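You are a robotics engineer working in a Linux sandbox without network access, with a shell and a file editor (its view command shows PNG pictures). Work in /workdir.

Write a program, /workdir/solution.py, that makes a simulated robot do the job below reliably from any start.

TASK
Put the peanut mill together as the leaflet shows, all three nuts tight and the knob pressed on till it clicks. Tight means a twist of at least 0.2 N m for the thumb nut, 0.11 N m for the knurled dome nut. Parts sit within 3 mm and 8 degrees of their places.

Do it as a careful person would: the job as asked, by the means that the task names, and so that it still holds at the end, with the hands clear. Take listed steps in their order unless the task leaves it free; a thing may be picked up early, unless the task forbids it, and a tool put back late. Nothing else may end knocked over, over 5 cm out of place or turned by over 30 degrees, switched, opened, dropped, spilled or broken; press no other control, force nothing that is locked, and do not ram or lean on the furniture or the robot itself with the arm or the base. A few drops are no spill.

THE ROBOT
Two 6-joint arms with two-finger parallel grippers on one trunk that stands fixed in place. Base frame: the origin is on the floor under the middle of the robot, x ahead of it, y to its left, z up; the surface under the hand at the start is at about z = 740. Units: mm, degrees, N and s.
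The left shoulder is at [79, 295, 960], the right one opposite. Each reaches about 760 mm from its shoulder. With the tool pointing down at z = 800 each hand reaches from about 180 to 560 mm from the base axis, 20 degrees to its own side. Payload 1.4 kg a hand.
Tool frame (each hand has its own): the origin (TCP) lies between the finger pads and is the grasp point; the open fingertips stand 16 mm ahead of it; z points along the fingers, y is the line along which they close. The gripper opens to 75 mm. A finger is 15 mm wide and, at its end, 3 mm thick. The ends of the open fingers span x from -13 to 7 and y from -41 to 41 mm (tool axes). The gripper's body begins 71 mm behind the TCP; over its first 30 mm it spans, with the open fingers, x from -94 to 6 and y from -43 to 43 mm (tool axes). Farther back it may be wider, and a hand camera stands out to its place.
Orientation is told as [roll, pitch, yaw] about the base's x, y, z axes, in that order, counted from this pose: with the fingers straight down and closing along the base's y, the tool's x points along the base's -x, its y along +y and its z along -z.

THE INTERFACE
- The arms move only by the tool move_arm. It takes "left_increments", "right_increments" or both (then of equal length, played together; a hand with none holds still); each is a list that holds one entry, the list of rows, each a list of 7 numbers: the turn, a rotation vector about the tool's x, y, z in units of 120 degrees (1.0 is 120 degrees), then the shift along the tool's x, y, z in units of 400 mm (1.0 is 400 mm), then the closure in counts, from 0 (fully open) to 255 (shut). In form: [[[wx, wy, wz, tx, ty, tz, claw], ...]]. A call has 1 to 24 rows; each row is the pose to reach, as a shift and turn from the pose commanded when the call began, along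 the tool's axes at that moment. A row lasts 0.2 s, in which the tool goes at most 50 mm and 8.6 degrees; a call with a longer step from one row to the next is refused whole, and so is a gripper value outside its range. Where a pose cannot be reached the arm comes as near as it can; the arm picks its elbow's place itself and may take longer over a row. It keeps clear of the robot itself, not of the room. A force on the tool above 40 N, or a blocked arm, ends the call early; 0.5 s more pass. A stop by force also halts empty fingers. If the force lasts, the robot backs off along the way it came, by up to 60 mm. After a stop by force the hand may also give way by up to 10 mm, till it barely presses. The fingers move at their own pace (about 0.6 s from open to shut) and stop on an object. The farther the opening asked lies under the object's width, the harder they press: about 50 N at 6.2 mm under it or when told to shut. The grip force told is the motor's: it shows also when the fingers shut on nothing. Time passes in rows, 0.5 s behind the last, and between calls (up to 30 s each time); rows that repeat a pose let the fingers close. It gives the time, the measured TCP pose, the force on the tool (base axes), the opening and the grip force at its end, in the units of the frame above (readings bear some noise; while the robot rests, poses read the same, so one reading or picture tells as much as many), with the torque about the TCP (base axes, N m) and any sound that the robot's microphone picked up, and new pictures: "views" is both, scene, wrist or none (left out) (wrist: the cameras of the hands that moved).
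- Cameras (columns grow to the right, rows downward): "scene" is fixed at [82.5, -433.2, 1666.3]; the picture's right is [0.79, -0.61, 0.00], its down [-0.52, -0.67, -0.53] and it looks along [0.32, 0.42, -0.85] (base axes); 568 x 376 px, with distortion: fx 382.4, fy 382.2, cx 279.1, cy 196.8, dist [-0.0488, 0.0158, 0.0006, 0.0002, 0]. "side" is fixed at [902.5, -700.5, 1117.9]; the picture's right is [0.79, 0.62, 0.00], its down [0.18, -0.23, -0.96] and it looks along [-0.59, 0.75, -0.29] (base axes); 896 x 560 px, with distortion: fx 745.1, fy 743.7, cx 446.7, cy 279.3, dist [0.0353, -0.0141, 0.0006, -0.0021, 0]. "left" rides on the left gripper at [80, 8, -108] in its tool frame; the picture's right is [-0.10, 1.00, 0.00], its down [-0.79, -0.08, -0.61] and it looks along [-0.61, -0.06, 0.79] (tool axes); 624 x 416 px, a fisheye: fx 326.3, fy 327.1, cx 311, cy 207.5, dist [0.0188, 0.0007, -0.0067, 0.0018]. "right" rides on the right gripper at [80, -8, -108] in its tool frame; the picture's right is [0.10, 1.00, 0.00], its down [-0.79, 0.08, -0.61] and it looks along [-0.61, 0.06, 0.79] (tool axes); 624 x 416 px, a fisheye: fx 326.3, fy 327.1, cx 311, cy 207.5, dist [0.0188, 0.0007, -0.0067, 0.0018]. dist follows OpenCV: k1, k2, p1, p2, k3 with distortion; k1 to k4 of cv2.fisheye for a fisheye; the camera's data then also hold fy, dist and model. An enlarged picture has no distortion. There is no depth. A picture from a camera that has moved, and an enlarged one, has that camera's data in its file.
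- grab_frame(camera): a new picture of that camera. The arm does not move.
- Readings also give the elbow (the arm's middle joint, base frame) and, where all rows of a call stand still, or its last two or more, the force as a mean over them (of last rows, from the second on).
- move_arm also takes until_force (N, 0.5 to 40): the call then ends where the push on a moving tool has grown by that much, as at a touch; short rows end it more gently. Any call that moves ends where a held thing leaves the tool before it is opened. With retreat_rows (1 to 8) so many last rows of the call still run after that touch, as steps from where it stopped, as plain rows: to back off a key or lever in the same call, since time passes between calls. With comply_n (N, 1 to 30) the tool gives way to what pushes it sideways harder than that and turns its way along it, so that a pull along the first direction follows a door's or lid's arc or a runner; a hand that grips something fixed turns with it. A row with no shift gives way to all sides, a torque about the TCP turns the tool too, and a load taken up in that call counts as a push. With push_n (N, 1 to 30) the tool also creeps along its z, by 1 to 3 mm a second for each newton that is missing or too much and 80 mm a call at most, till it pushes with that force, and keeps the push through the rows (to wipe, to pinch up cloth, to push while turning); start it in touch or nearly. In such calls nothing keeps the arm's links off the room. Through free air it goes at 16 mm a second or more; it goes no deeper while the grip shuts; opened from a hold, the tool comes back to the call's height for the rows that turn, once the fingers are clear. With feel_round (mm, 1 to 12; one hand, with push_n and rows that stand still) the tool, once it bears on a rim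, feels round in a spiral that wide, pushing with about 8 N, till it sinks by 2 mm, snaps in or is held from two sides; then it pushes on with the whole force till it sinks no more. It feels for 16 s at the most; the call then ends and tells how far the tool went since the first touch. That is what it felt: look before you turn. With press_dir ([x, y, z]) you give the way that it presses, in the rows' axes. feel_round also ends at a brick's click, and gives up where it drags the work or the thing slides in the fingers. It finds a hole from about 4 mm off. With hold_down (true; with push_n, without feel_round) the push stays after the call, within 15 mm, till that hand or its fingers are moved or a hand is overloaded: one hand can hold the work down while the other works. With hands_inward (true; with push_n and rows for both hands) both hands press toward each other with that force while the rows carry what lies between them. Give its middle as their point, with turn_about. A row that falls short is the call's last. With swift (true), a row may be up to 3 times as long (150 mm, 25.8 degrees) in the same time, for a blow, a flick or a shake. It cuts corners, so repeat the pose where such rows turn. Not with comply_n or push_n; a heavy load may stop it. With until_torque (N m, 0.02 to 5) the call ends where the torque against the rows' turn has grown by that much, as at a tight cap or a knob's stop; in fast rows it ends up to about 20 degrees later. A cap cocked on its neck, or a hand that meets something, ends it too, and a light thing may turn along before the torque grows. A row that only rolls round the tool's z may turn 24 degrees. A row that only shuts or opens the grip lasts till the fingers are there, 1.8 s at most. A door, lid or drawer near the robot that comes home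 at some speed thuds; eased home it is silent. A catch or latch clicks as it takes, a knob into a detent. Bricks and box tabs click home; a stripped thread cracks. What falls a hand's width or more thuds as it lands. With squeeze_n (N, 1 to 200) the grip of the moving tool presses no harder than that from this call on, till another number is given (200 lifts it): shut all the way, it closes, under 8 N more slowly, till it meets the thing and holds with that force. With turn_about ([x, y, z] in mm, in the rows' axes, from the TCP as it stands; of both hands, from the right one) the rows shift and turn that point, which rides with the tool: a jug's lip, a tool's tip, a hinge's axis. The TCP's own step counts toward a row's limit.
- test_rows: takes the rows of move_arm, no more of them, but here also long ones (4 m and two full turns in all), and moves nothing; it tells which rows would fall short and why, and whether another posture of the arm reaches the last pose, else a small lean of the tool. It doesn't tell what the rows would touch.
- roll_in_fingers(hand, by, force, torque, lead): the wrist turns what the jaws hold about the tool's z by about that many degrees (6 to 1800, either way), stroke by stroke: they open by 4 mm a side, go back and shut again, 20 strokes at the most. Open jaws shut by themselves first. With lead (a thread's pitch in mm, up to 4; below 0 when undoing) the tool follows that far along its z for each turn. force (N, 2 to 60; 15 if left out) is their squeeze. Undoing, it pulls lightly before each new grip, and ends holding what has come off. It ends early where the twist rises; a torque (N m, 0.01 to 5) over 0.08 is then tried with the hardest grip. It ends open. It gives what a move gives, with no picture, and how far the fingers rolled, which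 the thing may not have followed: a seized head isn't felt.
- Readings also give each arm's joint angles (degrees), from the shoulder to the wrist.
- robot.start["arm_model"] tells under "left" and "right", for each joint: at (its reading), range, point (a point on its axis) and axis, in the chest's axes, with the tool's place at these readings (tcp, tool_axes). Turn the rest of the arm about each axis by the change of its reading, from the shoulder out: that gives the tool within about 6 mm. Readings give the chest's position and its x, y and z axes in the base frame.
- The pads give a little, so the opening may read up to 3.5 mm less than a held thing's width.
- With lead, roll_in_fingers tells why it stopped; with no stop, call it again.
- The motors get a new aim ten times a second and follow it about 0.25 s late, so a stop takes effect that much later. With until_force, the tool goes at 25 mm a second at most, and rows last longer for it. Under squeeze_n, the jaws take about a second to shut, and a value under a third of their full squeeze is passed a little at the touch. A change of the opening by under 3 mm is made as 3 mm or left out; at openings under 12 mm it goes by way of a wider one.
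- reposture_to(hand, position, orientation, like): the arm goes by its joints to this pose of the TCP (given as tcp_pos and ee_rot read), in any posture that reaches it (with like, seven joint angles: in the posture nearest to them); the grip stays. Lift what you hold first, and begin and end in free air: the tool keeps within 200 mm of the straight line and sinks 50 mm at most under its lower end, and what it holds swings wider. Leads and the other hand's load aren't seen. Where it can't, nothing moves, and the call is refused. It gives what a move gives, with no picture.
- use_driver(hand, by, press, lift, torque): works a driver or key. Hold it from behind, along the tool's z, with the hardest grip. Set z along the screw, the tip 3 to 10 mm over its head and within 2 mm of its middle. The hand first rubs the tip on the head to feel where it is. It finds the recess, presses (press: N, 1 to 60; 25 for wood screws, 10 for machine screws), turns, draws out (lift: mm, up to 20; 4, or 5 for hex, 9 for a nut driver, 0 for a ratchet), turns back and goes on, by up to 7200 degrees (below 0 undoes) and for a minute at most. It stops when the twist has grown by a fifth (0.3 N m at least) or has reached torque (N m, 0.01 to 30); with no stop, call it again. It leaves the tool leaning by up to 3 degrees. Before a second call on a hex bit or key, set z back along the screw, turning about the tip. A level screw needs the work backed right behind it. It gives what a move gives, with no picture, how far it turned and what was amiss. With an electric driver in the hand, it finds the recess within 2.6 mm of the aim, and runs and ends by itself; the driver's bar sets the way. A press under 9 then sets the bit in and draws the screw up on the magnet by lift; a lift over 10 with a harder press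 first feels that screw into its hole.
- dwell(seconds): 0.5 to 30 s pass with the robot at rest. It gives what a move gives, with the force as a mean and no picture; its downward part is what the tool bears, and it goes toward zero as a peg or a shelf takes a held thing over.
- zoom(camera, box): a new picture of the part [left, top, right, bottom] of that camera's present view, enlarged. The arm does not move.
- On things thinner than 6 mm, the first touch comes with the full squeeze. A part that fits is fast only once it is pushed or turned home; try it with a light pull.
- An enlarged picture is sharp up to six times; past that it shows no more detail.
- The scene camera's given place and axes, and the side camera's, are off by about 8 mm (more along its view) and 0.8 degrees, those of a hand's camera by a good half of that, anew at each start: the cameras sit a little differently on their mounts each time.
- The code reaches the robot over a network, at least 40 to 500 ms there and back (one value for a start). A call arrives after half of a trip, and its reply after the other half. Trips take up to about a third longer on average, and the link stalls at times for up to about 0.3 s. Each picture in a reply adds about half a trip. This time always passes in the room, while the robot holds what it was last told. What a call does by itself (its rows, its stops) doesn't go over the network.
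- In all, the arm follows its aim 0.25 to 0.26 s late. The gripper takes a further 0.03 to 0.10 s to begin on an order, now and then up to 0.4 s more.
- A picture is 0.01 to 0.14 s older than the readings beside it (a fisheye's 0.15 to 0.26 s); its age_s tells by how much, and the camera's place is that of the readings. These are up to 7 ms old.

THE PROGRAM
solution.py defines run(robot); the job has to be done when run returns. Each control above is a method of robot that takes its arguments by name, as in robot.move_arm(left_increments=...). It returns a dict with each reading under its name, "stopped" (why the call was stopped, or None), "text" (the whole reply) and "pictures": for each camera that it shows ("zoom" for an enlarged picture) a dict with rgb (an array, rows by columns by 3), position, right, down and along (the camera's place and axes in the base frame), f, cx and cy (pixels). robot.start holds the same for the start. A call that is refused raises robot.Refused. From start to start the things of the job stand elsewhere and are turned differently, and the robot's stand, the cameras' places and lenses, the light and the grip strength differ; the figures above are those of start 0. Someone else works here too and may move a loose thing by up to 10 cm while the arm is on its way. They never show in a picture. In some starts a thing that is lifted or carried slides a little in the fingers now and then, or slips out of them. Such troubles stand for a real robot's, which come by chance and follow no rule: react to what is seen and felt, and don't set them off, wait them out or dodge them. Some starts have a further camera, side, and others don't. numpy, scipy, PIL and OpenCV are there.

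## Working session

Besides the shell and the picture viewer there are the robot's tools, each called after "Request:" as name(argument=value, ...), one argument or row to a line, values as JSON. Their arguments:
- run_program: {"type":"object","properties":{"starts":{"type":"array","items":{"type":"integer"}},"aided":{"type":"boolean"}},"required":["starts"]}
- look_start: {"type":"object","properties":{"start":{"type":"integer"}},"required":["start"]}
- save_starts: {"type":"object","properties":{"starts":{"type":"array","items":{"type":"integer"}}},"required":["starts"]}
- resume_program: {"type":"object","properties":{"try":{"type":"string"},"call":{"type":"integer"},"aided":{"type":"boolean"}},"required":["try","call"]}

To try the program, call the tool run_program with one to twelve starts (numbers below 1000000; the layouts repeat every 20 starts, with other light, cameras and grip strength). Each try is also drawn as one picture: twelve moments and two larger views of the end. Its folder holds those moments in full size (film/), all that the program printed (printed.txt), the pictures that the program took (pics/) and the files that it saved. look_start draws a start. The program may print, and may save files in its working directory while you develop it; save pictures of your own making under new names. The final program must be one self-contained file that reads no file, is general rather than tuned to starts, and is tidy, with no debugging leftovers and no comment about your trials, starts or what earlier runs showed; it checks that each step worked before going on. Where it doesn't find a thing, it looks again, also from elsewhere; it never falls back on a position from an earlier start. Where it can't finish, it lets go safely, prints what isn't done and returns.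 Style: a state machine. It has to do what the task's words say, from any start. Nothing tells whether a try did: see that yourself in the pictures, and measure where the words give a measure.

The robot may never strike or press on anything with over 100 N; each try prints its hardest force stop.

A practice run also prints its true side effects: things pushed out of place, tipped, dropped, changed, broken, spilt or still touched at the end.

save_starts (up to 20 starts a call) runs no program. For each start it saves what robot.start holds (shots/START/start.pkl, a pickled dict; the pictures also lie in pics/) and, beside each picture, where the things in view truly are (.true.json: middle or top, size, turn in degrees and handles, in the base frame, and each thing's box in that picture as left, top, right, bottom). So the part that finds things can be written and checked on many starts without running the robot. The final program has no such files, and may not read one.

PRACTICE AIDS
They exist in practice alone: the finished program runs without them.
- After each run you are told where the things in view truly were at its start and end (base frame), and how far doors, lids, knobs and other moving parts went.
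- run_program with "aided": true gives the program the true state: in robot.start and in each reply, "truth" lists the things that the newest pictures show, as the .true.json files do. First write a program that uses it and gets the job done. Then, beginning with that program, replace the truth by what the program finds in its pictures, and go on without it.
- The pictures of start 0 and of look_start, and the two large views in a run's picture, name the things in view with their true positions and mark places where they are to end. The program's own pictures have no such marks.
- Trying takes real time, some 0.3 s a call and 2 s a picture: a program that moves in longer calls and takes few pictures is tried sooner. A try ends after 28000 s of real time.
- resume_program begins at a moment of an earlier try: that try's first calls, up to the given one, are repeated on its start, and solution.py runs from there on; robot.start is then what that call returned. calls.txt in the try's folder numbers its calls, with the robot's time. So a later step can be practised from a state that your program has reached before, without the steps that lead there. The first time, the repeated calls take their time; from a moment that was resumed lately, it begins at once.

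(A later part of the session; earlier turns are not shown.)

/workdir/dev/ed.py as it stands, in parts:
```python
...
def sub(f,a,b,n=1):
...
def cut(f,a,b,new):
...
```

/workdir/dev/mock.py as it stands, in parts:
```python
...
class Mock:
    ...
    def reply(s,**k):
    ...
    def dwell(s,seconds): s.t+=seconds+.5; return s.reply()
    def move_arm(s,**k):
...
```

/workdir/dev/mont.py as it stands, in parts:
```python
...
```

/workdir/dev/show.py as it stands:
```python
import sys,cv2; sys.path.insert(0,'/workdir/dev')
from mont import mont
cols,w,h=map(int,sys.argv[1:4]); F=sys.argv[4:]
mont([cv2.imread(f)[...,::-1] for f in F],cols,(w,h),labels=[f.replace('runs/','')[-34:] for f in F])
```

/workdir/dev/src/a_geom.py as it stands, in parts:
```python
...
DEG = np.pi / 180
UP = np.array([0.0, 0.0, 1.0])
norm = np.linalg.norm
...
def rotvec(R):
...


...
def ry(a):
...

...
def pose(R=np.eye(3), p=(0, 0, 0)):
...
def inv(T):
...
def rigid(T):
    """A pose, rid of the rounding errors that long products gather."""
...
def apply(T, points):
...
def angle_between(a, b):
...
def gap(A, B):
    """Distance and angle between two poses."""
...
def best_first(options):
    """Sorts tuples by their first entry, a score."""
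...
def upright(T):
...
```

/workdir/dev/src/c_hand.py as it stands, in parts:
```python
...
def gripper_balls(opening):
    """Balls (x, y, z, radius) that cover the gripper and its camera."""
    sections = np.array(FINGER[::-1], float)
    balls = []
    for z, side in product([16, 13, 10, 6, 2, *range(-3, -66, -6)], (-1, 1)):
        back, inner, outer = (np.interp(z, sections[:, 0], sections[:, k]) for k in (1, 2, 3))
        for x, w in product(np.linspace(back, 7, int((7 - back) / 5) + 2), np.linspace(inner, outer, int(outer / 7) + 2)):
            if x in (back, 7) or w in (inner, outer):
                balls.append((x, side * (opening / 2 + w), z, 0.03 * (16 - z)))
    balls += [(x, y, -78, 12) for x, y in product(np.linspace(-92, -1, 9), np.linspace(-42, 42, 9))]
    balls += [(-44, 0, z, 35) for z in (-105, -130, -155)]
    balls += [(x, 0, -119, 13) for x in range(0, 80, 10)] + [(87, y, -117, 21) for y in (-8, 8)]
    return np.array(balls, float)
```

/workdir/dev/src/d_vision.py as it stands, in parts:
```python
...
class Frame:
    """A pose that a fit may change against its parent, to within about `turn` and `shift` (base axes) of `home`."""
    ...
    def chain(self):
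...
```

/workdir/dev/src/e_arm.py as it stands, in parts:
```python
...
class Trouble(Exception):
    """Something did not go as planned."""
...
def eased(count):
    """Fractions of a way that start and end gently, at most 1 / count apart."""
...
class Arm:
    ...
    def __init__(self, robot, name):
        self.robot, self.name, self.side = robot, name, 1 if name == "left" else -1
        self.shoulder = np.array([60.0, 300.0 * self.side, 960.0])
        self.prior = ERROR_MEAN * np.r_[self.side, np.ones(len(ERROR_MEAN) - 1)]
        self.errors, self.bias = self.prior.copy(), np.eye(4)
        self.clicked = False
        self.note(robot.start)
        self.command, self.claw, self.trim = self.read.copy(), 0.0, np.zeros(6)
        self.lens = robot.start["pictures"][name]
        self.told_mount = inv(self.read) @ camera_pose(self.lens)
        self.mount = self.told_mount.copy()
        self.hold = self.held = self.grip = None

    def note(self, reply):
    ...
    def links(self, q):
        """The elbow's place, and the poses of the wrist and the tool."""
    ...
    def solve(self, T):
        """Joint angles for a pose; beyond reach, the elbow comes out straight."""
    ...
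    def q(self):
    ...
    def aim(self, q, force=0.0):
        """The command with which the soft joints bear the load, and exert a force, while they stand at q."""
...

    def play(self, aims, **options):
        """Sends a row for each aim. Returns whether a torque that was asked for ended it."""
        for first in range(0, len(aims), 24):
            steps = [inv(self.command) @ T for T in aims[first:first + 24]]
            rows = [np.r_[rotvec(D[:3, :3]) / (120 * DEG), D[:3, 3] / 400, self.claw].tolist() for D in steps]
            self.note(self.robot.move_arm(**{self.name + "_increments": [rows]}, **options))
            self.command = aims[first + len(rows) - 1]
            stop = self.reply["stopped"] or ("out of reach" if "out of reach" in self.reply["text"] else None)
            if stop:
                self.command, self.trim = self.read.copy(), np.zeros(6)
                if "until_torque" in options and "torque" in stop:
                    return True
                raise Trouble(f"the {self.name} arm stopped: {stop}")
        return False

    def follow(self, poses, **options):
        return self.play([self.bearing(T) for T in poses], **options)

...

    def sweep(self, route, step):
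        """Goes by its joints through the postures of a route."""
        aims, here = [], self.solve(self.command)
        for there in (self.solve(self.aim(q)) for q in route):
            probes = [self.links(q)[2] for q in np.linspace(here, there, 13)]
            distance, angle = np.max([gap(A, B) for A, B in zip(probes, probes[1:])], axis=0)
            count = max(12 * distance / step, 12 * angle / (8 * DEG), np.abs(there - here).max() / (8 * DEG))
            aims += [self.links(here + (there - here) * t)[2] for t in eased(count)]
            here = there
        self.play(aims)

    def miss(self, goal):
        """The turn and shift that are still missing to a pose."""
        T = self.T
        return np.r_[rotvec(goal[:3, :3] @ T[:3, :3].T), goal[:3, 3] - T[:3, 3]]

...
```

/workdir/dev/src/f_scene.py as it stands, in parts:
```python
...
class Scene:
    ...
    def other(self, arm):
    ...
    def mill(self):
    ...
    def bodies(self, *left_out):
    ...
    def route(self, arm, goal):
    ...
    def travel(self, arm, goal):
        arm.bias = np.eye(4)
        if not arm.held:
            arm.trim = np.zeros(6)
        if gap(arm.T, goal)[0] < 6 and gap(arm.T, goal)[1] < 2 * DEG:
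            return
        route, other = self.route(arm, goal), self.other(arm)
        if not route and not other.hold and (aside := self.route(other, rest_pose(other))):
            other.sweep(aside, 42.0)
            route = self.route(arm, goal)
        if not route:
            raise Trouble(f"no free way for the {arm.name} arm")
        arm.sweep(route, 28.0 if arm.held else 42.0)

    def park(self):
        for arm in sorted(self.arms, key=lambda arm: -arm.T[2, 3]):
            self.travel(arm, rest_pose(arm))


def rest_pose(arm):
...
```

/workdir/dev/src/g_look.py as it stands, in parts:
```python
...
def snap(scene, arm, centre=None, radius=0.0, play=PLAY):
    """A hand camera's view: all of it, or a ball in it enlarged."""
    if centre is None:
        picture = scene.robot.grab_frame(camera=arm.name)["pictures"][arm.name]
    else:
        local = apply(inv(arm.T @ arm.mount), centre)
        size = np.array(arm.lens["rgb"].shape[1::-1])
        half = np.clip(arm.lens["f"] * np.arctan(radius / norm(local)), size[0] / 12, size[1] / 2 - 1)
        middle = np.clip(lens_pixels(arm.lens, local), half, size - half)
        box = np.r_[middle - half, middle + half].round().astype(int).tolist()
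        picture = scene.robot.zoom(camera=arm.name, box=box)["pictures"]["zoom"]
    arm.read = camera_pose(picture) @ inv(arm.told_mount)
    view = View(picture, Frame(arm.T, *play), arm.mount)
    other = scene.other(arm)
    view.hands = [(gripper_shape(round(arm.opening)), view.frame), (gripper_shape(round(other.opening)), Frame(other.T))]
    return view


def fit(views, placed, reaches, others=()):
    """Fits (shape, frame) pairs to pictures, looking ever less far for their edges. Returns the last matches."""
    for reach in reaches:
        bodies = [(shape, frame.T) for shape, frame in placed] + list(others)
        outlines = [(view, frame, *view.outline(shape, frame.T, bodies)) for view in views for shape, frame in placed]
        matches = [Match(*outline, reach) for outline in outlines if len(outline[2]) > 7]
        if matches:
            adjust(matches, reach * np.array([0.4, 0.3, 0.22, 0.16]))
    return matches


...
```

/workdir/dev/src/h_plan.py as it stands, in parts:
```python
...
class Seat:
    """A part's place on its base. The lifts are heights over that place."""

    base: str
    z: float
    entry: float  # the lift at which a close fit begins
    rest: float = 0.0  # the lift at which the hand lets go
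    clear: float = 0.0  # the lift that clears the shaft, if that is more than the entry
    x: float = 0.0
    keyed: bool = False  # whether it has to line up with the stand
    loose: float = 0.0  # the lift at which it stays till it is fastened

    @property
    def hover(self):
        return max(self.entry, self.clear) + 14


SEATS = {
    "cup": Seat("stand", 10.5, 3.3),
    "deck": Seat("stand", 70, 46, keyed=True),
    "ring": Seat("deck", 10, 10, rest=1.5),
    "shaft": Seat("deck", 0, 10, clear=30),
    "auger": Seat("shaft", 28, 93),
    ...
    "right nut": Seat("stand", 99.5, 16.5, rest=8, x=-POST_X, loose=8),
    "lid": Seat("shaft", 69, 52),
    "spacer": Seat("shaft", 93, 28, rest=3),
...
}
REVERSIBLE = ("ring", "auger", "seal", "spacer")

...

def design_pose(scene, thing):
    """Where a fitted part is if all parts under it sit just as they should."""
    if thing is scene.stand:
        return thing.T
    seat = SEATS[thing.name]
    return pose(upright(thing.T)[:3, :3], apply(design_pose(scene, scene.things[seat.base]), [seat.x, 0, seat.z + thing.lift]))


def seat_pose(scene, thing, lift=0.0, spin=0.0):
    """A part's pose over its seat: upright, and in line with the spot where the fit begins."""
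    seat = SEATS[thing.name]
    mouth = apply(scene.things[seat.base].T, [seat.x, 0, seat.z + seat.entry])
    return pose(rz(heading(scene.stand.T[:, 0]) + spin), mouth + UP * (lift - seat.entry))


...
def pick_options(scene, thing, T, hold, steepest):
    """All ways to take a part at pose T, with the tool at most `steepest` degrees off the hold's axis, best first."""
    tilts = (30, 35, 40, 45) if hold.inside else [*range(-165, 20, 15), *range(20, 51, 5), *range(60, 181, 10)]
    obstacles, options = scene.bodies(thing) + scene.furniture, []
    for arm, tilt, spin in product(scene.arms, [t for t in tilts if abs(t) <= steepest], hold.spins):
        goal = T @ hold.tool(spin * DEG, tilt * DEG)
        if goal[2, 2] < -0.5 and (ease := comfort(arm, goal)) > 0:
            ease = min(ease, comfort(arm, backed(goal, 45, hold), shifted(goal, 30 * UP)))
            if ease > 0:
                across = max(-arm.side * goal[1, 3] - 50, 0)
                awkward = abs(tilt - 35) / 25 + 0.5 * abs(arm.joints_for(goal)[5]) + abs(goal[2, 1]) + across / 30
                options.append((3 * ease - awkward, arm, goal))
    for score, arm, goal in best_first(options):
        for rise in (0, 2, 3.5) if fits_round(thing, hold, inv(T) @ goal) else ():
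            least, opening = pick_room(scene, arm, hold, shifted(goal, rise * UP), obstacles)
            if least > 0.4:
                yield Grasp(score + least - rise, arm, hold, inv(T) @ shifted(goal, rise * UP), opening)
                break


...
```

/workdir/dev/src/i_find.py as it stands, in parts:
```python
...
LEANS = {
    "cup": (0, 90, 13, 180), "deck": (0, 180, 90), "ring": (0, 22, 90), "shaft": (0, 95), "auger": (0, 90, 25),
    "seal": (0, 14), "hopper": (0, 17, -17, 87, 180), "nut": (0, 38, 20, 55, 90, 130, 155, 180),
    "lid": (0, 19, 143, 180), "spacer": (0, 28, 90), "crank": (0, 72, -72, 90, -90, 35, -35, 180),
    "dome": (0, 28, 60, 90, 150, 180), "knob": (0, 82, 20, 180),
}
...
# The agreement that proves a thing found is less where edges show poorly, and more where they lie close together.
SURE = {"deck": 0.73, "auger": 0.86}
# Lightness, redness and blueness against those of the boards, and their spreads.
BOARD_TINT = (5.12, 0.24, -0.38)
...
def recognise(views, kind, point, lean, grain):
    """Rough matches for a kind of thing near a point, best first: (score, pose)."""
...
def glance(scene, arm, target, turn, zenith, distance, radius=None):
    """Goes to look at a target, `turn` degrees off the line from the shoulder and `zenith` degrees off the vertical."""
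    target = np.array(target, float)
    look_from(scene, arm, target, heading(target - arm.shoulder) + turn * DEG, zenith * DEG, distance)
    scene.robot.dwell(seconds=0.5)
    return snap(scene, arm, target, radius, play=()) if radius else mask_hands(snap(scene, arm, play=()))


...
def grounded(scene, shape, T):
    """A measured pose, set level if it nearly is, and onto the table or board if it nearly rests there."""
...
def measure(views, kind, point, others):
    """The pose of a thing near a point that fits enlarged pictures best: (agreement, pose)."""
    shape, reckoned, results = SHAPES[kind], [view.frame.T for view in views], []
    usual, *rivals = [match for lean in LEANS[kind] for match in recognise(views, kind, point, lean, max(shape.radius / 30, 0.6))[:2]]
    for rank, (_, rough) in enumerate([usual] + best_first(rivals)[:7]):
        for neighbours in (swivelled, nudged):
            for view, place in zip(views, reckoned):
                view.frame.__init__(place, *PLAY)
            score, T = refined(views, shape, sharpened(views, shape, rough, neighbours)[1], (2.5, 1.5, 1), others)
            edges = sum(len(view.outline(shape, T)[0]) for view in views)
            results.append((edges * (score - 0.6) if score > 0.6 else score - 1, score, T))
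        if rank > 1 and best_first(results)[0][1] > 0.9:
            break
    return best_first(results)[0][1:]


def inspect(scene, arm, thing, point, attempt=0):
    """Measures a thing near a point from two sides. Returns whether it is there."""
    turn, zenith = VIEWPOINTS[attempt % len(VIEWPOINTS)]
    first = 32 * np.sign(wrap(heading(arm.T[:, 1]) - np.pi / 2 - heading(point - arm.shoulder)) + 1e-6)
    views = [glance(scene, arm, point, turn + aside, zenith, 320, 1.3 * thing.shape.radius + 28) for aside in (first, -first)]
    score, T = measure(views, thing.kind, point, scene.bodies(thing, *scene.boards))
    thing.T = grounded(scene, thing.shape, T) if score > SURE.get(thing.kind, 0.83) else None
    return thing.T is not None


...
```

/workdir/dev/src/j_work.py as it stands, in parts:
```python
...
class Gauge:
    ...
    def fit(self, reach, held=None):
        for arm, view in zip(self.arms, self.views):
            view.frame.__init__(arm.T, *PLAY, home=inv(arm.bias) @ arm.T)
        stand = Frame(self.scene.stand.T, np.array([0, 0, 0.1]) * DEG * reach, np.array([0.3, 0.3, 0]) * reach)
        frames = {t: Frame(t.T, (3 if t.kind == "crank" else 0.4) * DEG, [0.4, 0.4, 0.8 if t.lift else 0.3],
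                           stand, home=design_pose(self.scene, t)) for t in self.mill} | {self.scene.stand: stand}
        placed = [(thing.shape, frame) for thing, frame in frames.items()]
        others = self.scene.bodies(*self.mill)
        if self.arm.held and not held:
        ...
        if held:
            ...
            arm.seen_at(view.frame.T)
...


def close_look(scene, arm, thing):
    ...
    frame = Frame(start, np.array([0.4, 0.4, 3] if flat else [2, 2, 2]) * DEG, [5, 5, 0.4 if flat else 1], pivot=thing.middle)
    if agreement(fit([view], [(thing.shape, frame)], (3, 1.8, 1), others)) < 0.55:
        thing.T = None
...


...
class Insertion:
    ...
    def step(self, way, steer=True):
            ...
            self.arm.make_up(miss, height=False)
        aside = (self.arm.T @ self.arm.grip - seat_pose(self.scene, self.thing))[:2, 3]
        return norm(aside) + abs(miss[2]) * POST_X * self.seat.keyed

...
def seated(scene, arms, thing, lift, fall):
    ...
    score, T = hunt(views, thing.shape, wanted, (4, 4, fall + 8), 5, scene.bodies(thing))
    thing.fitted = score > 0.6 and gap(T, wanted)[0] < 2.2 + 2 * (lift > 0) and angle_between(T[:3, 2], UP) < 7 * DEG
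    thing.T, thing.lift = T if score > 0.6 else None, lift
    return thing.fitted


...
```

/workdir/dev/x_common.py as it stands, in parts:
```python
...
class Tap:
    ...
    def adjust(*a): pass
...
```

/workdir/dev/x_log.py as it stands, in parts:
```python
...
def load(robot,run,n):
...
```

Request:
run_program(
  starts=[1],
  aided=true,
)

```text
start 1: the program ran to its end; ended at 0 s after 3 calls; force stops 0; side effects: none; picture: runs/026_start1/film.png
truly, at the start (base frame, mm): mill stand middle [482.0, 93.0, 798.0], turned -134.0 degrees; catch cup middle [508.0, 520.0, 767.0], turned -15.0 degrees; mill deck middle [610.0, 375.0, 761.0], turned -90.0 degrees; burr ring middle [478.0, 342.0, 759.0], turned -108.0 degrees; burr shaft middle [530.0, 370.0, 809.0], turned -90.0 degrees; feed auger middle [405.0, 315.0, 764.0], turned 28.0 degrees; seal ring middle [425.0, 437.0, 760.0], turned -90.0 degrees; mill hopper middle [607.0, -225.0, 774.0], turned -90.0 degrees; hopper lid middle [488.0, -186.0, 761.0], turned -132.0 degrees; crank spacer middle [405.0, -205.0, 760.0], turned -90.0 degrees; mill crank middle [418.0, -283.0, 760.0], turned 41.0 degrees; thumb nut middle [487.0, 276.0, 756.0], turned 169.0 degrees; thumb nut middle [376.0, -136.0, 756.0], turned 78.0 degrees; knurled dome nut middle [607.0, -409.0, 749.0], turned 89.0 degrees; crank knob middle [558.0, -368.0, 759.0], turned -44.0 degrees; burr board middle [510.0, 375.0, 749.0], turned -90.0 degrees
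truly, at the end (base frame, mm): mill stand middle [482.0, 93.0, 798.0], turned -134.0 degrees; catch cup middle [508.0, 520.0, 767.0], turned -15.0 degrees; mill deck middle [610.0, 375.0, 761.0], turned -90.0 degrees; burr ring middle [478.0, 342.0, 759.0], turned -108.0 degrees; burr shaft middle [530.0, 370.0, 809.0], turned -90.0 degrees; feed auger middle [405.0, 315.0, 764.0], turned 28.0 degrees; seal ring middle [425.0, 437.0, 760.0], turned -90.0 degrees; mill hopper middle [607.0, -225.0, 774.0], turned -90.0 degrees; hopper lid middle [488.0, -186.0, 761.0], turned -132.0 degrees; crank spacer middle [405.0, -205.0, 760.0], turned -90.0 degrees; mill crank middle [418.0, -283.0, 760.0], turned 41.0 degrees; thumb nut middle [487.0, 276.0, 756.0], turned 169.0 degrees; thumb nut middle [376.0, -136.0, 756.0], turned 78.0 degrees; knurled dome nut middle [607.0, -409.0, 749.0], turned 89.0 degrees; crank knob middle [558.0, -368.0, 759.0], turned -44.0 degrees; burr board middle [510.0, 375.0, 749.0], turned -90.0 degrees
{'stopped': 'None', 'text': 'every row is in reach', 'every row is in reach': '', 'truth': "[{'name': 'mill stand', 'centre': [482.0, 93.0, 798.0], 'size': [200.0, 110.0, 116.0], 'yaw': -134.0, 'tilt': 0, 'foot_top_z': [740.0, 856.0]}, {'name': 'catch cup', 'centre': [508.0, 520.0, 767.0], 'size': [52.0, 52.0, 54.0], 'yaw': -15.0, 'tilt': 0, 'foot_top_z': [740.0, 794.0]}, {'name': 'mill deck', 'centre': [610.0, 375.0, 761.0], 'size': [180.0, 56.0, 24.0], 'yaw': -90.0, 'tilt': 0, 'foot_to", 'pictures': '{}'}
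{'stopped': 'None', 'text': 'every row is in reach', 'every row is in reach': '', 'truth': "[{'name': 'mill stand', 'centre': [482.0, 93.0, 798.0], 'size': [200.0, 110.0, 116.0], 'yaw': -134.0, 'tilt': 0, 'foot_top_z': [740.0, 856.0]}, {'name': 'catch cup', 'centre': [508.0, 520.0, 767.0], 'size': [52.0, 52.0, 54.0], 'yaw': -15.0, 'tilt': 0, 'foot_top_z': [740.0, 794.0]}, {'name': 'mill deck', 'centre': [610.0, 375.0, 761.0], 'size': [180.0, 56.0, 24.0], 'yaw': -90.0, 'tilt': 0, 'foot_to", 'pictures': '{}'}
{'stopped': 'None', 'text': "right hand would fall short: row 1 (row 1: the arm would meet the robot's body; short by 68.0 mm and 0.0 degrees; no clear posture reaches the last pose from here)", 'right hand would fall short': "row 1 (row 1: the arm would meet the robot's body; short by 68.0 mm and 0.0 degrees; no clear posture reaches the last pose from here)", 'truth': "[{'name': 'mill stand', 'centre': [482.0, 93.0, 798.0], 'size': [200.0, 110.0, 116.0], 'yaw': -134.0, 'tilt': 0, 'foot_top_z': [740.0, 856.0]}, {'name': 'catch cup', 'centre': [508.0, 520.0, 767.0], 'size': [52.0, 52.0, 54.0], 'yaw': -15.0, 'tilt': 0, 'foot_top_z': [740.0, 794.0]}, {'name': 'mill deck', 'centre': [610.0, 375.0, 761.0], 'size': [180.0, 56.0, 24.0], 'yaw': -90.0, 'tilt': 0, 'foot_to", 'pictures': '{}'}
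```

```bash
cd /workdir/dev; R=../runs/024_start93; grep -E "^# 13(29|31|35|37) gauge" $R/notes.log | cut -c1-200;  grep -E "^# 17(75|77|81|83) gauge" ../runs/024_start82/notes.log | cut -c1-200; python3 show.py 1 1248 624 $R/1335_look.jpg $R/1337_look.jpg && echo ok
```

```text
# 1329 gauge sta.83 cup.87 dec.93 sea.90 hop.89 nut.91 nut.90 lid.89 spa.96 cra.81 dom.93 bias [-0.2  0.3  1.7] 0.3
# 1331 gauge sta.96 hop.96 nut.93 nut.95 lid.94 spa.97 cra.89 bias [0.4 0.2 1.3] 0.2
# 1335 gauge sta.82 cup.88 dec.77 sea.86 hop.90 nut.89 nut.87 lid.87 spa.93 cra.87 bias [-0.1 -0.7  2. ] 0.4
# 1337 gauge sta.78 dec.97 hop.96 nut.95 nut.95 lid.96 spa.98 cra.93 bias [ 0.6 -0.6  1.1] 0.2
# 1775 gauge sta.88 cup.89 dec.92 sea.87 hop.88 nut.91 nut.90 lid.88 spa.97 cra.80 dom.95 bias [-0.2  1.3  1.9] 0.1
# 1777 gauge sta.94 dec.80 hop.98 nut.95 nut.95 lid.93 spa.98 cra.90 bias [0.1 1.  1.3] 0.2
# 1781 gauge sta.82 cup.86 dec.90 sea.88 hop.93 nut.89 nut.88 lid.89 spa.93 cra.82 bias [-0.4 -0.1  1.8] 0.2
# 1783 gauge sta.88 dec.93 hop.92 nut.95 nut.94 lid.94 spa.98 cra.90 bias [ 0.2 -0.1  1.2] 0.2
ok
```

View /workdir/m.png

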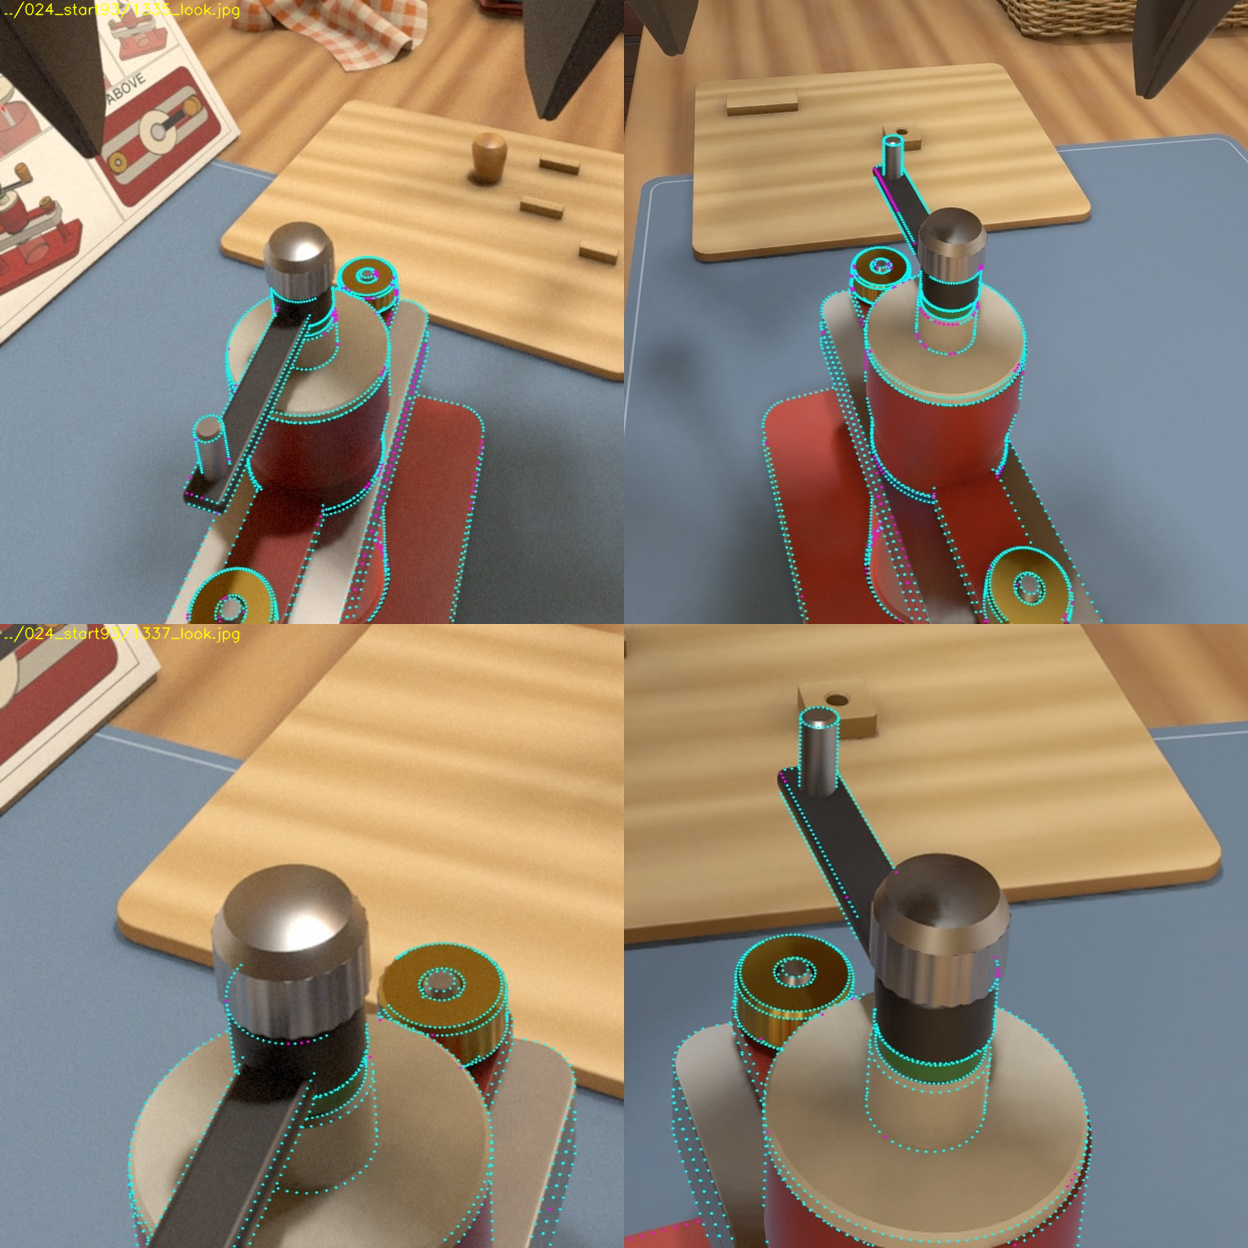

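```bash
cd /workdir/dev; sed -n '/^def adjust/,$p' src/d_vision.py; sed -n 1,60p mock.py | cut -c1-200; cat x_stop.py; sed -n 58,77p x_common.py | cut -c1-250
```

```text
def adjust(matches, sigmas):
    """Moves all frames that the matches hang on till the edges agree, ever more strictly."""
    frames = list({id(f): f for m in matches for f in m.frame.chain() + m.view.frame.chain()}.values())
    column = {id(f): slice(6 * i, 6 * i + 6) for i, f in enumerate(frames)}
    scale = np.concatenate([f.sigma for f in frames])
    for sigma in sigmas:
        H, g = np.eye(len(scale)), -np.concatenate([f.moved for f in frames]) / scale
        for m in matches:
            world, normals, miss, trust = m.residuals(sigma)
            J = np.zeros((len(world), len(scale)))
            for sign, chain in ((1, m.frame.chain()), (-1, m.view.frame.chain())):
                for f in chain:
                    J[:, column[id(f)]] += sign * np.c_[np.cross(world - f.pivot, normals), normals]
            J *= scale
            w = m.weight * trust / (0.5 ** 2 + m.pixel ** 2 + sigma ** 2)
            H += J.T @ (J * w[:, None])
            g += J.T @ (w * miss)
        step = np.linalg.solve(H, g) * scale
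        motion = {id(f): shifted(about(f.pivot, rot(step[column[id(f)]][:3])), step[column[id(f)]][3:]) for f in frames}
        for f in frames:
            f.moved += step[column[id(f)]]
            for link in f.chain():
                f.T, f.pivot = motion[id(link)] @ f.T, apply(motion[id(link)], f.pivot)
"""crude stand-in robot: catches Python errors and planning failures before a real try. usage: mock.py START..."""
import sys,os,glob,json,pickle,runpy,time,traceback
import numpy as np,cv2
from scipy.spatial.transform import Rotation
sys.path.insert(0,'/workdir/dev'); import kin
COL=dict(stand=(170,45,35),hopper=(170,45,35),cup=(150,130,105),deck=(175,160,140),ring=(60,55,55),shaft=(120,105,95),auger=(215,195,160),seal=(40,65,125),nut=(170,120,20),lid=(225,210,180),spacer=(50
class Mock:
    class Refused(Exception): pass
    def __init__(s,G,n):
        s.G=G; S=pickle.load(open(f'/workdir/shots/{n%20}/start.pkl','rb')); s.t=0; s.T={h:kin.read_pose(S,h) for h in kin.SIDE}; s.cmd=dict(s.T); s.op={h:75. for h in s.T}; s.held={}
        s.lens={h:S['pictures'][h] for h in s.T}; s.M={h:kin.inv(s.T[h])@G['camera_pose'](s.lens[h]) for h in s.T}
        seen={(t['name'],tuple(t['centre'])):t for f in glob.glob(f'/workdir/shots/{n%20}/pics/*.true.json') for t in json.load(open(f))['things']}
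        s.things=[dict(t=t,kind=G['NAMES'][t['name']],T=G['true_pose'](t)) for t in seen.values()]
        f=f'/tmp/gt{n%20+20}.pkl'; s.inv={v:k for k,v in G['NAMES'].items()}
        if os.path.exists(f): s.things=[s.thing(k,T) for k,T in pickle.load(open(f,'rb')).items()]
        for t in s.things: t['shape']=G['SHAPES'][t['kind']]
        s.start={**S,'truth':s.truth()}; s.pics=0
    def thing(s,k,T):
        kind=k if k in s.inv else k.split()[-1]; return dict(t=dict(name=s.inv[kind],tilt=0),kind=kind,T=T,shape=s.G['SHAPES'][kind])
    def adopt(s,sc,truth):
        s.things=[s.thing(k,t.T) for k,t in sc.things.items() if t.T is not None]
        for a in sc.arms:
            T=a.T; a.errors=0*a.errors; a.bias=np.eye(4); a.trim[:]=0; a.mount=a.told_mount=s.M[a.name]; a.read=a.command=s.T[a.name]=s.cmd[a.name]=T; s.op[a.name]=a.opening
            if a.held: s.things.append(s.thing(a.held.name,T@a.grip)); s.held[a.name]=(s.things[-1],a.grip)
    def truth(s):
        A=s.G['apply']
        return [dict(t['t'],centre=A(t['T'],t['shape'].middle).round(1).tolist(),yaw=round(np.degrees(s.G['heading'](t['T'][:,0])),1),foot_top_z=[round(t['T'][2,3],1),0],T=t['T']) for t in s.things]
    def reply(s,**k):
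        r=dict(stopped=None,time_s=round(s.t,1),text='',pictures={}); r.update(k)
        for h,T in s.T.items(): r.update({h+'_tcp_pos':T[:3,3].round(2).tolist(),h+'_ee_rot':Rotation.from_matrix(T[:3,:3]@kin.DOWN).as_euler('xyz',degrees=True).round(2).tolist(),h+'_opening':s.op[h]
        return r
    def dwell(s,seconds): s.t+=seconds+.5; return s.reply()
    def move_arm(s,**k):
        G=s.G; n=0
        for h in s.T:
            if h+'_increments' not in k: continue
            rows=k[h+'_increments'][0]; P=s.cmd[h]; n=len(rows); assert 1<=n<=24
            for r in rows:
                T=s.cmd[h]@kin.pose(kin.rot(np.radians(120)*np.array(r[:3])),400*np.array(r[3:6])); d,a=G['gap'](P,T); P=T; f=3 if k.get('swift') else 1
                if d>50*f or np.degrees(a)>8.6*f or not 0<=r[6]<=255: raise s.Refused(f'step {d} {np.degrees(a)} {r[6]}')
                q=kin.ik(h,T)
                if q is None or any(q<kin.Q_LO) or any(q>kin.Q_HI): print('MOCK unreachable',h,T[:3,3])
            z0=s.T[h][2,3]; s.cmd[h]=T; T=T.copy(); op=75*(1-rows[-1][6]/255)
            if h in s.held and (op<s.op[h]-.5 if s.held[h][0]['kind']=='deck' else op>s.op[h]+.5): del s.held[h]; s.op[h]=op
            for t in s.things:
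                if t['kind']=='deck' and h not in s.held and s.op[h]<34<op and np.linalg.norm((T-t['T'])[:3,3])<35: s.held[h]=(t,kin.inv(T)@t['T']); s.op[h]=34
            if h in s.held:
                t,g=s.held[h]; oth=[(o['shape'],o['T']) for o in s.things if o is not t]
                if 'MOCK_FLOOR' in G:
                    T[2,3]+=max(0,G['MOCK_FLOOR'](s,t,T@g))
                if t['kind']=='stand':
                    e=np.array([75*np.sign(kin.inv(g)[0,3]),0,0]); p=G['apply'](T@g,e)*[1,1,0]+[0,0,740]; o=G['apply'](t['T'],-e); u=G['unit'](p-o)
                    t['T']=kin.pose(G['rz'](G['heading'](u*e[0])),p-75*u); s.held[h]=(t,kin.inv(T)@t['T'])
                elif not any(f.kind==t['kind'] and G['gap'](f.T,t['T'])[0]<20 for f in G['JOB'].scene.mill): t['T']=T@g
                elif t['kind'] in('crank','knob'):
                    c=[x for x in s.things if x['kind']=='crank'][0]; p=G['apply'](T@g,[68.3*(t is c),0,0]); M=G['about'](c['T'][:3,3],G['rz'](G['heading'](p-c['T'][:3,3])-G['heading'](c['T'][:,0])))
                    for x in {id(x):x for x in(c,t)}.values(): x['T']=M@x['T']
                    s.held[h]=(t,kin.inv(T)@t['T'])
            else:
                if op<s.op[h]:
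STOP=lambda j,n: j.attempt>3
@after(globals(),'fit')
def _(r,*x,**k): TAP.matches=r
@after(globals(),'close_look')
def _(r,sc,a,t): overlay(f'{TAP.n:04d}_pre_{t.kind}',TAP.matches); note('close',t.name,round(agreement(TAP.matches),2),t.middle,brief(TAP.truth.get(t.name)))
@after(Gauge,'__init__')
def _(r,g,sc,arms,*x,**k):
    if not g.arm.held or k: gnote(g)
@after(Gauge,'find_held')
def _(r,g): gnote(g)
def inote(i,w):
    a=i.arm; print('#',TAP.n,w,'aim',round(i.aim,1),'at',(a.T@a.grip-seat_pose(i.scene,i.thing))[:3,3].round(1),'trim',a.trim[3:].round(1),(a.trim[:3]/DEG).round(1),file=TAP.log)
@after(Insertion,'step')
def _(r,i,*x,**k): inote(i,'step')
@after(Insertion,'feel')
def _(r,i): inote(i,'feel'); note('feel',r,round(i.lift,1))
def gnote(g):
    sc=g.scene; a=g.arm; overlay(f'{TAP.n:04d}_{a.held.kind if a.held else "look"}',TAP.matches); out=[]
    if a.held:
        T=a.T@a.grip; out=['rel',(T-seat_pose(sc,a.held))[:3,3],'lean',T[:2,2]/DEG,'yaw',round(wrap(heading(T[:,0])-heading(sc.stand.T[:,0]),np.pi)/DEG,1),brief(TAP.truth.get(a.held.name))]
    note('gauge',' '.join(f'{t.kind[:3]}{v:.2f}'.replace('0.','.') for t,v in g.agreement.items() if v),'bias',(a.T-inv(a.bias)@a.T)[:3,3].round(1),round(norm(rotvec(a.bias[:3,:3]))/DEG,1),*out)
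```

```bash
cd /workdir/dev; cat > e1.py <<'E'
from ed import *
# arm
sub('src/e_arm.py','''        self.clicked = False
''','''        self.clicked = self.swaying = False
''')
cut('src/e_arm.py','    def play(self','    def follow(self','''    def rows(self, aims):
        steps = [inv(self.command) @ T for T in aims]
        rows = [np.r_[rotvec(D[:3, :3]) / (120 * DEG), D[:3, 3] / 400, self.claw].tolist() for D in steps]
        return {self.name + "_increments": [rows]}

    def reaches(self, aims):
        return "fall short" not in self.robot.test_rows(**self.rows(aims[::len(aims) // 24 + 1]))["text"]

    def play(self, aims, **options):
        """Sends a row for each aim. Returns whether a torque that was asked for ended it."""
        for batch in (aims[first:first + 24] for first in range(0, len(aims), 24)):
            self.note(self.robot.move_arm(**self.rows(batch), **options))
            self.command, self.swaying = batch[-1], False
            if stop := self.reply["stopped"] or ("out of reach" if "out of reach" in self.reply["text"] else None):
                self.reset(told="is now the measured" in stop)
                if "until_torque" in options and "torque" in stop:
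                    return True
                raise Trouble(f"the {self.name} arm stopped: {stop}")
        return False

    def reset(self, told=False):
        """Makes the measured pose the commanded one, unless the robot has told that it did so itself."""
        if not told:
            position, orientation, joints = (self.reply[f"{self.name}_{key}"] for key in ("tcp_pos", "ee_rot", "joint angles"))
            self.robot.reposture_to(hand=self.name, position=position, orientation=orientation, like=joints)
        self.command, self.trim = self.read.copy(), np.zeros(6)

''')
cut('src/e_arm.py','    def sweep(self','    def miss(self','''    def aims_along(self, route):
        """The aims that lead by the joints through the postures of a route, more slowly with a load."""
        aims, here, step = [], self.solve(self.command), 28 if self.held else 42
        for there in (self.solve(self.aim(q)) for q in route):
            probes = [self.links(q)[2] for q in np.linspace(here, there, 13)]
            distance, angle = np.max([gap(A, B) for A, B in zip(probes, probes[1:])], axis=0)
            count = max(12 * distance / step, 12 * angle / (8 * DEG), np.abs(there - here).max() / (8 * DEG))
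            aims += [self.links(here + (there - here) * t)[2] for t in eased(count)]
            here = there
        return aims

    def sweep(self, route):
        self.play(self.aims_along(route))
        self.swaying = True

''')
sub('src/f_scene.py','''        if not route and not other.hold and (aside := self.route(other, rest_pose(other))):
            other.sweep(aside, 42.0)''','''        barred = not route or arm.held and not arm.reaches(arm.aims_along(route))
        if barred and not other.hold and (aside := self.route(other, rest_pose(other))):
            other.sweep(aside)''')
sub('src/f_scene.py','arm.sweep(route, 28.0 if arm.held else 42.0)','arm.sweep(route)')
sub('src/f_scene.py','''    def park(self):''','''    def come_to_rest(self, arm):
        """Waits after a long move, which takes longer to die down with a straight elbow."""
        if arm.swaying:
            self.robot.dwell(seconds=1.5 if arm.q[2] < 55 * DEG else 0.5)
            arm.swaying = False

    def park(self):''')
sub('src/g_look.py','''or a ball in it enlarged."""
''','''or a ball in it enlarged."""
    scene.come_to_rest(arm)
''')
sub('src/i_find.py','''    scene.robot.dwell(seconds=0.5)
''','')
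sub('src/g_look.py','''        if matches:
            adjust(matches, reach * np.array([0.4, 0.3, 0.22, 0.16]))
''','''        seen = {frame for match in matches for frame in match.frame.chain()}
        hidden = {frame: inv(frame.parent.T) @ frame.T for _, frame in placed if frame.parent and frame not in seen}
        if matches:
            adjust(matches, reach * np.array([0.4, 0.3, 0.22, 0.16]))
        for frame, offset in hidden.items():
            frame.T = rigid(frame.parent.T @ offset)
''')
# gripper's pinion
sub('src/c_hand.py','''    balls += [(-44, 0, z, 35) for z in (-105, -130, -155)]''','''    balls += [(-44, 0, z, 35) for z in (-94, -125, -155)]''')
# finding
cut('src/i_find.py','    usual, *rivals =','        for neighbours in','''    roughs = [recognise(views, kind, point, lean, max(shape.radius / 30, 0.6)) for lean in LEANS[kind]]
    usual, *rivals = [match for matches in roughs for match in matches[:2]]
    outsiders = [match for matches in roughs for match in matches[2:]] if kind in SHINY else []
    for rank, (_, rough) in enumerate([usual] + best_first(rivals)[:7] + outsiders):
''')
sub('src/i_find.py','for neighbours in (swivelled, nudged):','for neighbours in (swivelled, nudged) if rank < 8 else (swivelled,):')
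sub('src/i_find.py','''        if rank > 1 and best_first(results)[0][1] > 0.9:
            break
    return best_first(results)[0][1:]''','''        _, score, T = best_first(results)[0]
        if rank > 1 and score > 0.9 or rank > 6 and score < 0.73:
            break
    return score, T''')
sub('src/i_find.py','''SURE = {"deck": 0.73, "auger": 0.86}
''','''SURE = {"deck": 0.73, "auger": 0.86, "dome": 0.88}
# Their outlines are much the same at any lean, so a rough match tells little.
SHINY = ("nut", "dome")
''')
sub('src/i_find.py','''    score, T = measure(views, thing.kind, point, scene.bodies(thing, *scene.boards))
    thing.T = grounded(scene, thing.shape, T) if score > SURE.get(thing.kind, 0.83) else None''','''    others = scene.bodies(thing, *scene.boards)
    score, T = measure(views, thing.kind, point, others)
    taken = any(np.mean(shape.distance(apply(inv(place) @ T, thing.shape.rim)) < 2) > 0.4 for shape, place in others)
    thing.T = grounded(scene, thing.shape, T) if score > (0.95 if taken else SURE.get(thing.kind, 0.83)) else None''')
# planning
sub('src/h_plan.py','(30, 35, 40, 45) if hold.inside','range(30, 56, 5) if hold.inside')
sub('src/h_plan.py','''    loose: float = 0.0  # the lift at which it stays till it is fastened
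''','''    loose: float = 0.0  # the lift at which it stays till it is fastened
    socket: "Seat" = None  # a second fit that begins farther down
''')
sub('src/h_plan.py','"lid": Seat("shaft", 69, 52),','"lid": Seat("shaft", 69, 52, socket=Seat("hopper", 45, 5.6)),')
sub('src/h_plan.py','''def seat_pose(scene, thing, lift=0.0, spin=0.0):
    """A part's pose over its seat: upright, and in line with the spot where the fit begins."""
    seat = SEATS[thing.name]
''','''def seat_pose(scene, thing, lift=0.0, spin=0.0):
    """A part's pose over its seat: upright, and in line with the spot where the next fit begins."""
    seat = SEATS[thing.name]
    if seat.socket and lift < seat.entry / 2:
        seat = seat.socket
''')
sub('src/j_work.py','aside = (self.arm.T @ self.arm.grip - seat_pose(self.scene, self.thing))[:2, 3]','aside = (self.arm.T @ self.arm.grip - seat_pose(self.scene, self.thing, self.aim))[:2, 3]')
sub('src/j_work.py','others)) < 0.55:','others)) < 0.7:')
cut('src/j_work.py','        frames = {t: Frame(t.T, (3 if','        placed = [(thing.shape','''        frames = {self.scene.stand: stand}
        for thing in self.mill[1:]:
            parent = frames[self.scene.things["crank"]] if thing.kind == "knob" else stand
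            turn, shift = (2 if thing.kind == "crank" else 0.4) * DEG, [0.4, 0.4, 0.8 if thing.lift else 0.3]
            frames[thing] = Frame(thing.T, turn, shift, parent, home=design_pose(self.scene, thing))
''')
cut('src/h_plan.py','def design_pose','def seat_pose','''def design_pose(scene, thing):
    """Where a fitted part is if all parts under it sit just as they should. Only the crank droops, and the knob with it."""
    if thing is scene.stand:
        return thing.T
    seat = SEATS[thing.name]
    base = scene.things[seat.base].T if thing.kind == "knob" else design_pose(scene, scene.things[seat.base])
    R = upright(inv(base) @ thing.T)[:3, :3] @ ry(DROOP * (thing.kind == "crank"))
    return base @ pose(R, [seat.x, 0, seat.z + thing.lift])


''')
sub('src/h_plan.py','''REVERSIBLE =''','''DROOP = 3 * DEG  # of the crank, on its loose hexagon
REVERSIBLE =''')
sub('src/j_work.py','''    thing.fitted = score > 0.6 and gap(T, wanted)[0] < 2.2 + 2 * (lift > 0) and angle_between(T[:3, 2], UP) < 7 * DEG
''','''    aside, over = norm((T - wanted)[:2, 3]), (T - seat_pose(scene, thing, lift))[2, 3]
    level = angle_between(T[:3, 2], scene.things[SEATS[thing.name].base].T[:3, 2]) < 7 * DEG
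    thing.fitted = score > 0.6 and level and aside < (2.2 if thing.kind == "cup" else 4.5) and -4 < over < 2.2 + 2 * (lift > 0)
''')
E
python3 e1.py; grep -n "def upright" -A5 src/a_geom.py; grep -n "def cut" -A6 ed.py; sed -n 60,100p mock.py | cut -c1-170
```

```text
118:def upright(T):
119-    return pose(turn_onto(T[:3, 2], UP) @ T[:3, :3], T[:3, 3])
4:def cut(f,a,b,new):
5-    s=open(path(f)).read(); i=s.index(a); j=s.index(b,i) if b else len(s); open(path(f),'w').write(s[:i]+new+s[j:])
                if op<s.op[h]:
                    ys=np.arange(-s.op[h]/2,s.op[h]/2,.25); Pn=np.array([[(x,y,z) for y in ys] for x,z in((6,15),(3,15),(0,15),(4,12.5),(1,10.5),(4,8),(-3,10),(0,8),(-2,3
                    for t in sorted(s.things,key=lambda t:t['kind'] in('shaft','stand','crank')):
                        ins=(t['shape'].distance(G['apply'](kin.inv(t['T'])@T,Pn))<0).any(0)
                        if ins.any() and np.ptp(ys[ins])>op and 'board' not in t['kind']:
                            op=op if t['kind']=='seal' else np.ptp(ys[ins]); g=kin.inv(T)@t['T']; g[1,3]-=(ys[ins][0]+ys[ins][-1])/2; s.held[h]=(t,g); break
                s.op[h]=op
            s.T[h]=T
        s.t+=0.8+0.2*n; return s.reply(stopped='torque' if k.get('until_torque',0)>0.13 else None,text='snap' if G['JOB'].part and G['JOB'].part.name=='knob' and G['JOB']
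    def render(s,h,p):
        G=s.G; C=s.T[h]@s.M[h]; p=dict(p,position=C[:3,3],right=C[:3,0],down=C[:3,1],along=C[:3,2]); im=np.full(p['rgb'].shape,(160,110,60),np.uint8); B=kin.inv(C); polys
        for t in s.things+[dict(shape=G['gripper_shape'](s.op[h]),T=s.T[h],kind='g')]:
            for b in t['shape'].bodies[:6]:
                E=b.creases(2)+(b.silhouettes(G['apply'](kin.inv(t['T']),C[:3,3]),1) if t['kind']!='g' else []); P=G['apply'](B@t['T'],G['join_edges'](E)[0])
                if P[:,2].min()>5: polys.append((P[:,2].mean()+(999 if 'board' in t['kind'] else 150 if t['kind']=='stand' else 0),G['lens_pixels'](p,P),COL.get(t['kind']
        for _,u,c in sorted(polys,key=lambda a:-a[0]): cv2.fillConvexPoly(im,cv2.convexHull((np.clip(u,-9999,9999)*16).astype(np.int32)),c,cv2.LINE_AA,4)
        p['rgb']=im; s.t+=0.6; s.pics+=1; return p
    def grab_frame(s,camera): return dict(pictures={camera:s.render(camera,s.lens[camera])},text='',truth=s.truth())
    def zoom(s,camera,box):
        L=s.lens[camera]; assert box[0]>=0 and box[1]>=0 and box[2]<=624 and box[3]<=416,box
        u=(np.array(box,float).reshape(2,2)-[L['cx'],L['cy']])/L['f']; r=np.linalg.norm(u,axis=1,keepdims=True); u=u*np.tan(r)/r; f=624/np.ptp(u,axis=0).max(); c=312-f*u.
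        return dict(pictures={'zoom':s.render(camera,dict(f=f,cx=c[0],cy=c[1],rgb=np.zeros((624,624,3))))},text='',truth=s.truth())
if __name__=='__main__':
  for n in map(int,sys.argv[1:]):
    d=f'/tmp/mock/start{n}'; os.makedirs(d,exist_ok=True); os.chdir(d); G={'MOCK':True,'__name__':'solution'}; exec(compile(open('/workdir/solution.py').read(),'solution.
    try: G['run'](m)
    except Exception: print(''.join(traceback.format_exc().splitlines(True)[-7:]))
    print('mock',n,'sim',round(m.t),'pics',m.pics,'cpu',round(time.time()-t0))Traceback (most recent call last):
  File "/workdir/dev/e1.py", line 3, in <module>
    sub('src/e_arm.py','''        self.clicked = False
    ~~~^^^^^^^^^^^^^^^^^^^^^^^^^^^^^^^^^^^^^^^^^^^^^^^
    ''','''        self.clicked = self.swaying = False
    ^^^^^^^^^^^^^^^^^^^^^^^^^^^^^^^^^^^^^^^^^^^^^^^^^^
    ''')
    ^^^^
  File "/workdir/dev/ed.py", line 3, in sub
    s=open(path(f)).read(); assert a in s,(f,a); open(path(f),'w').write(s.replace(a,b) if n==0 else s.replace(a,b,n))
      ~~~~^^^^^^^^^
FileNotFoundError: [Errno 2] No such file or directory: '/workdir/dev/src/src/e_arm.py'
```

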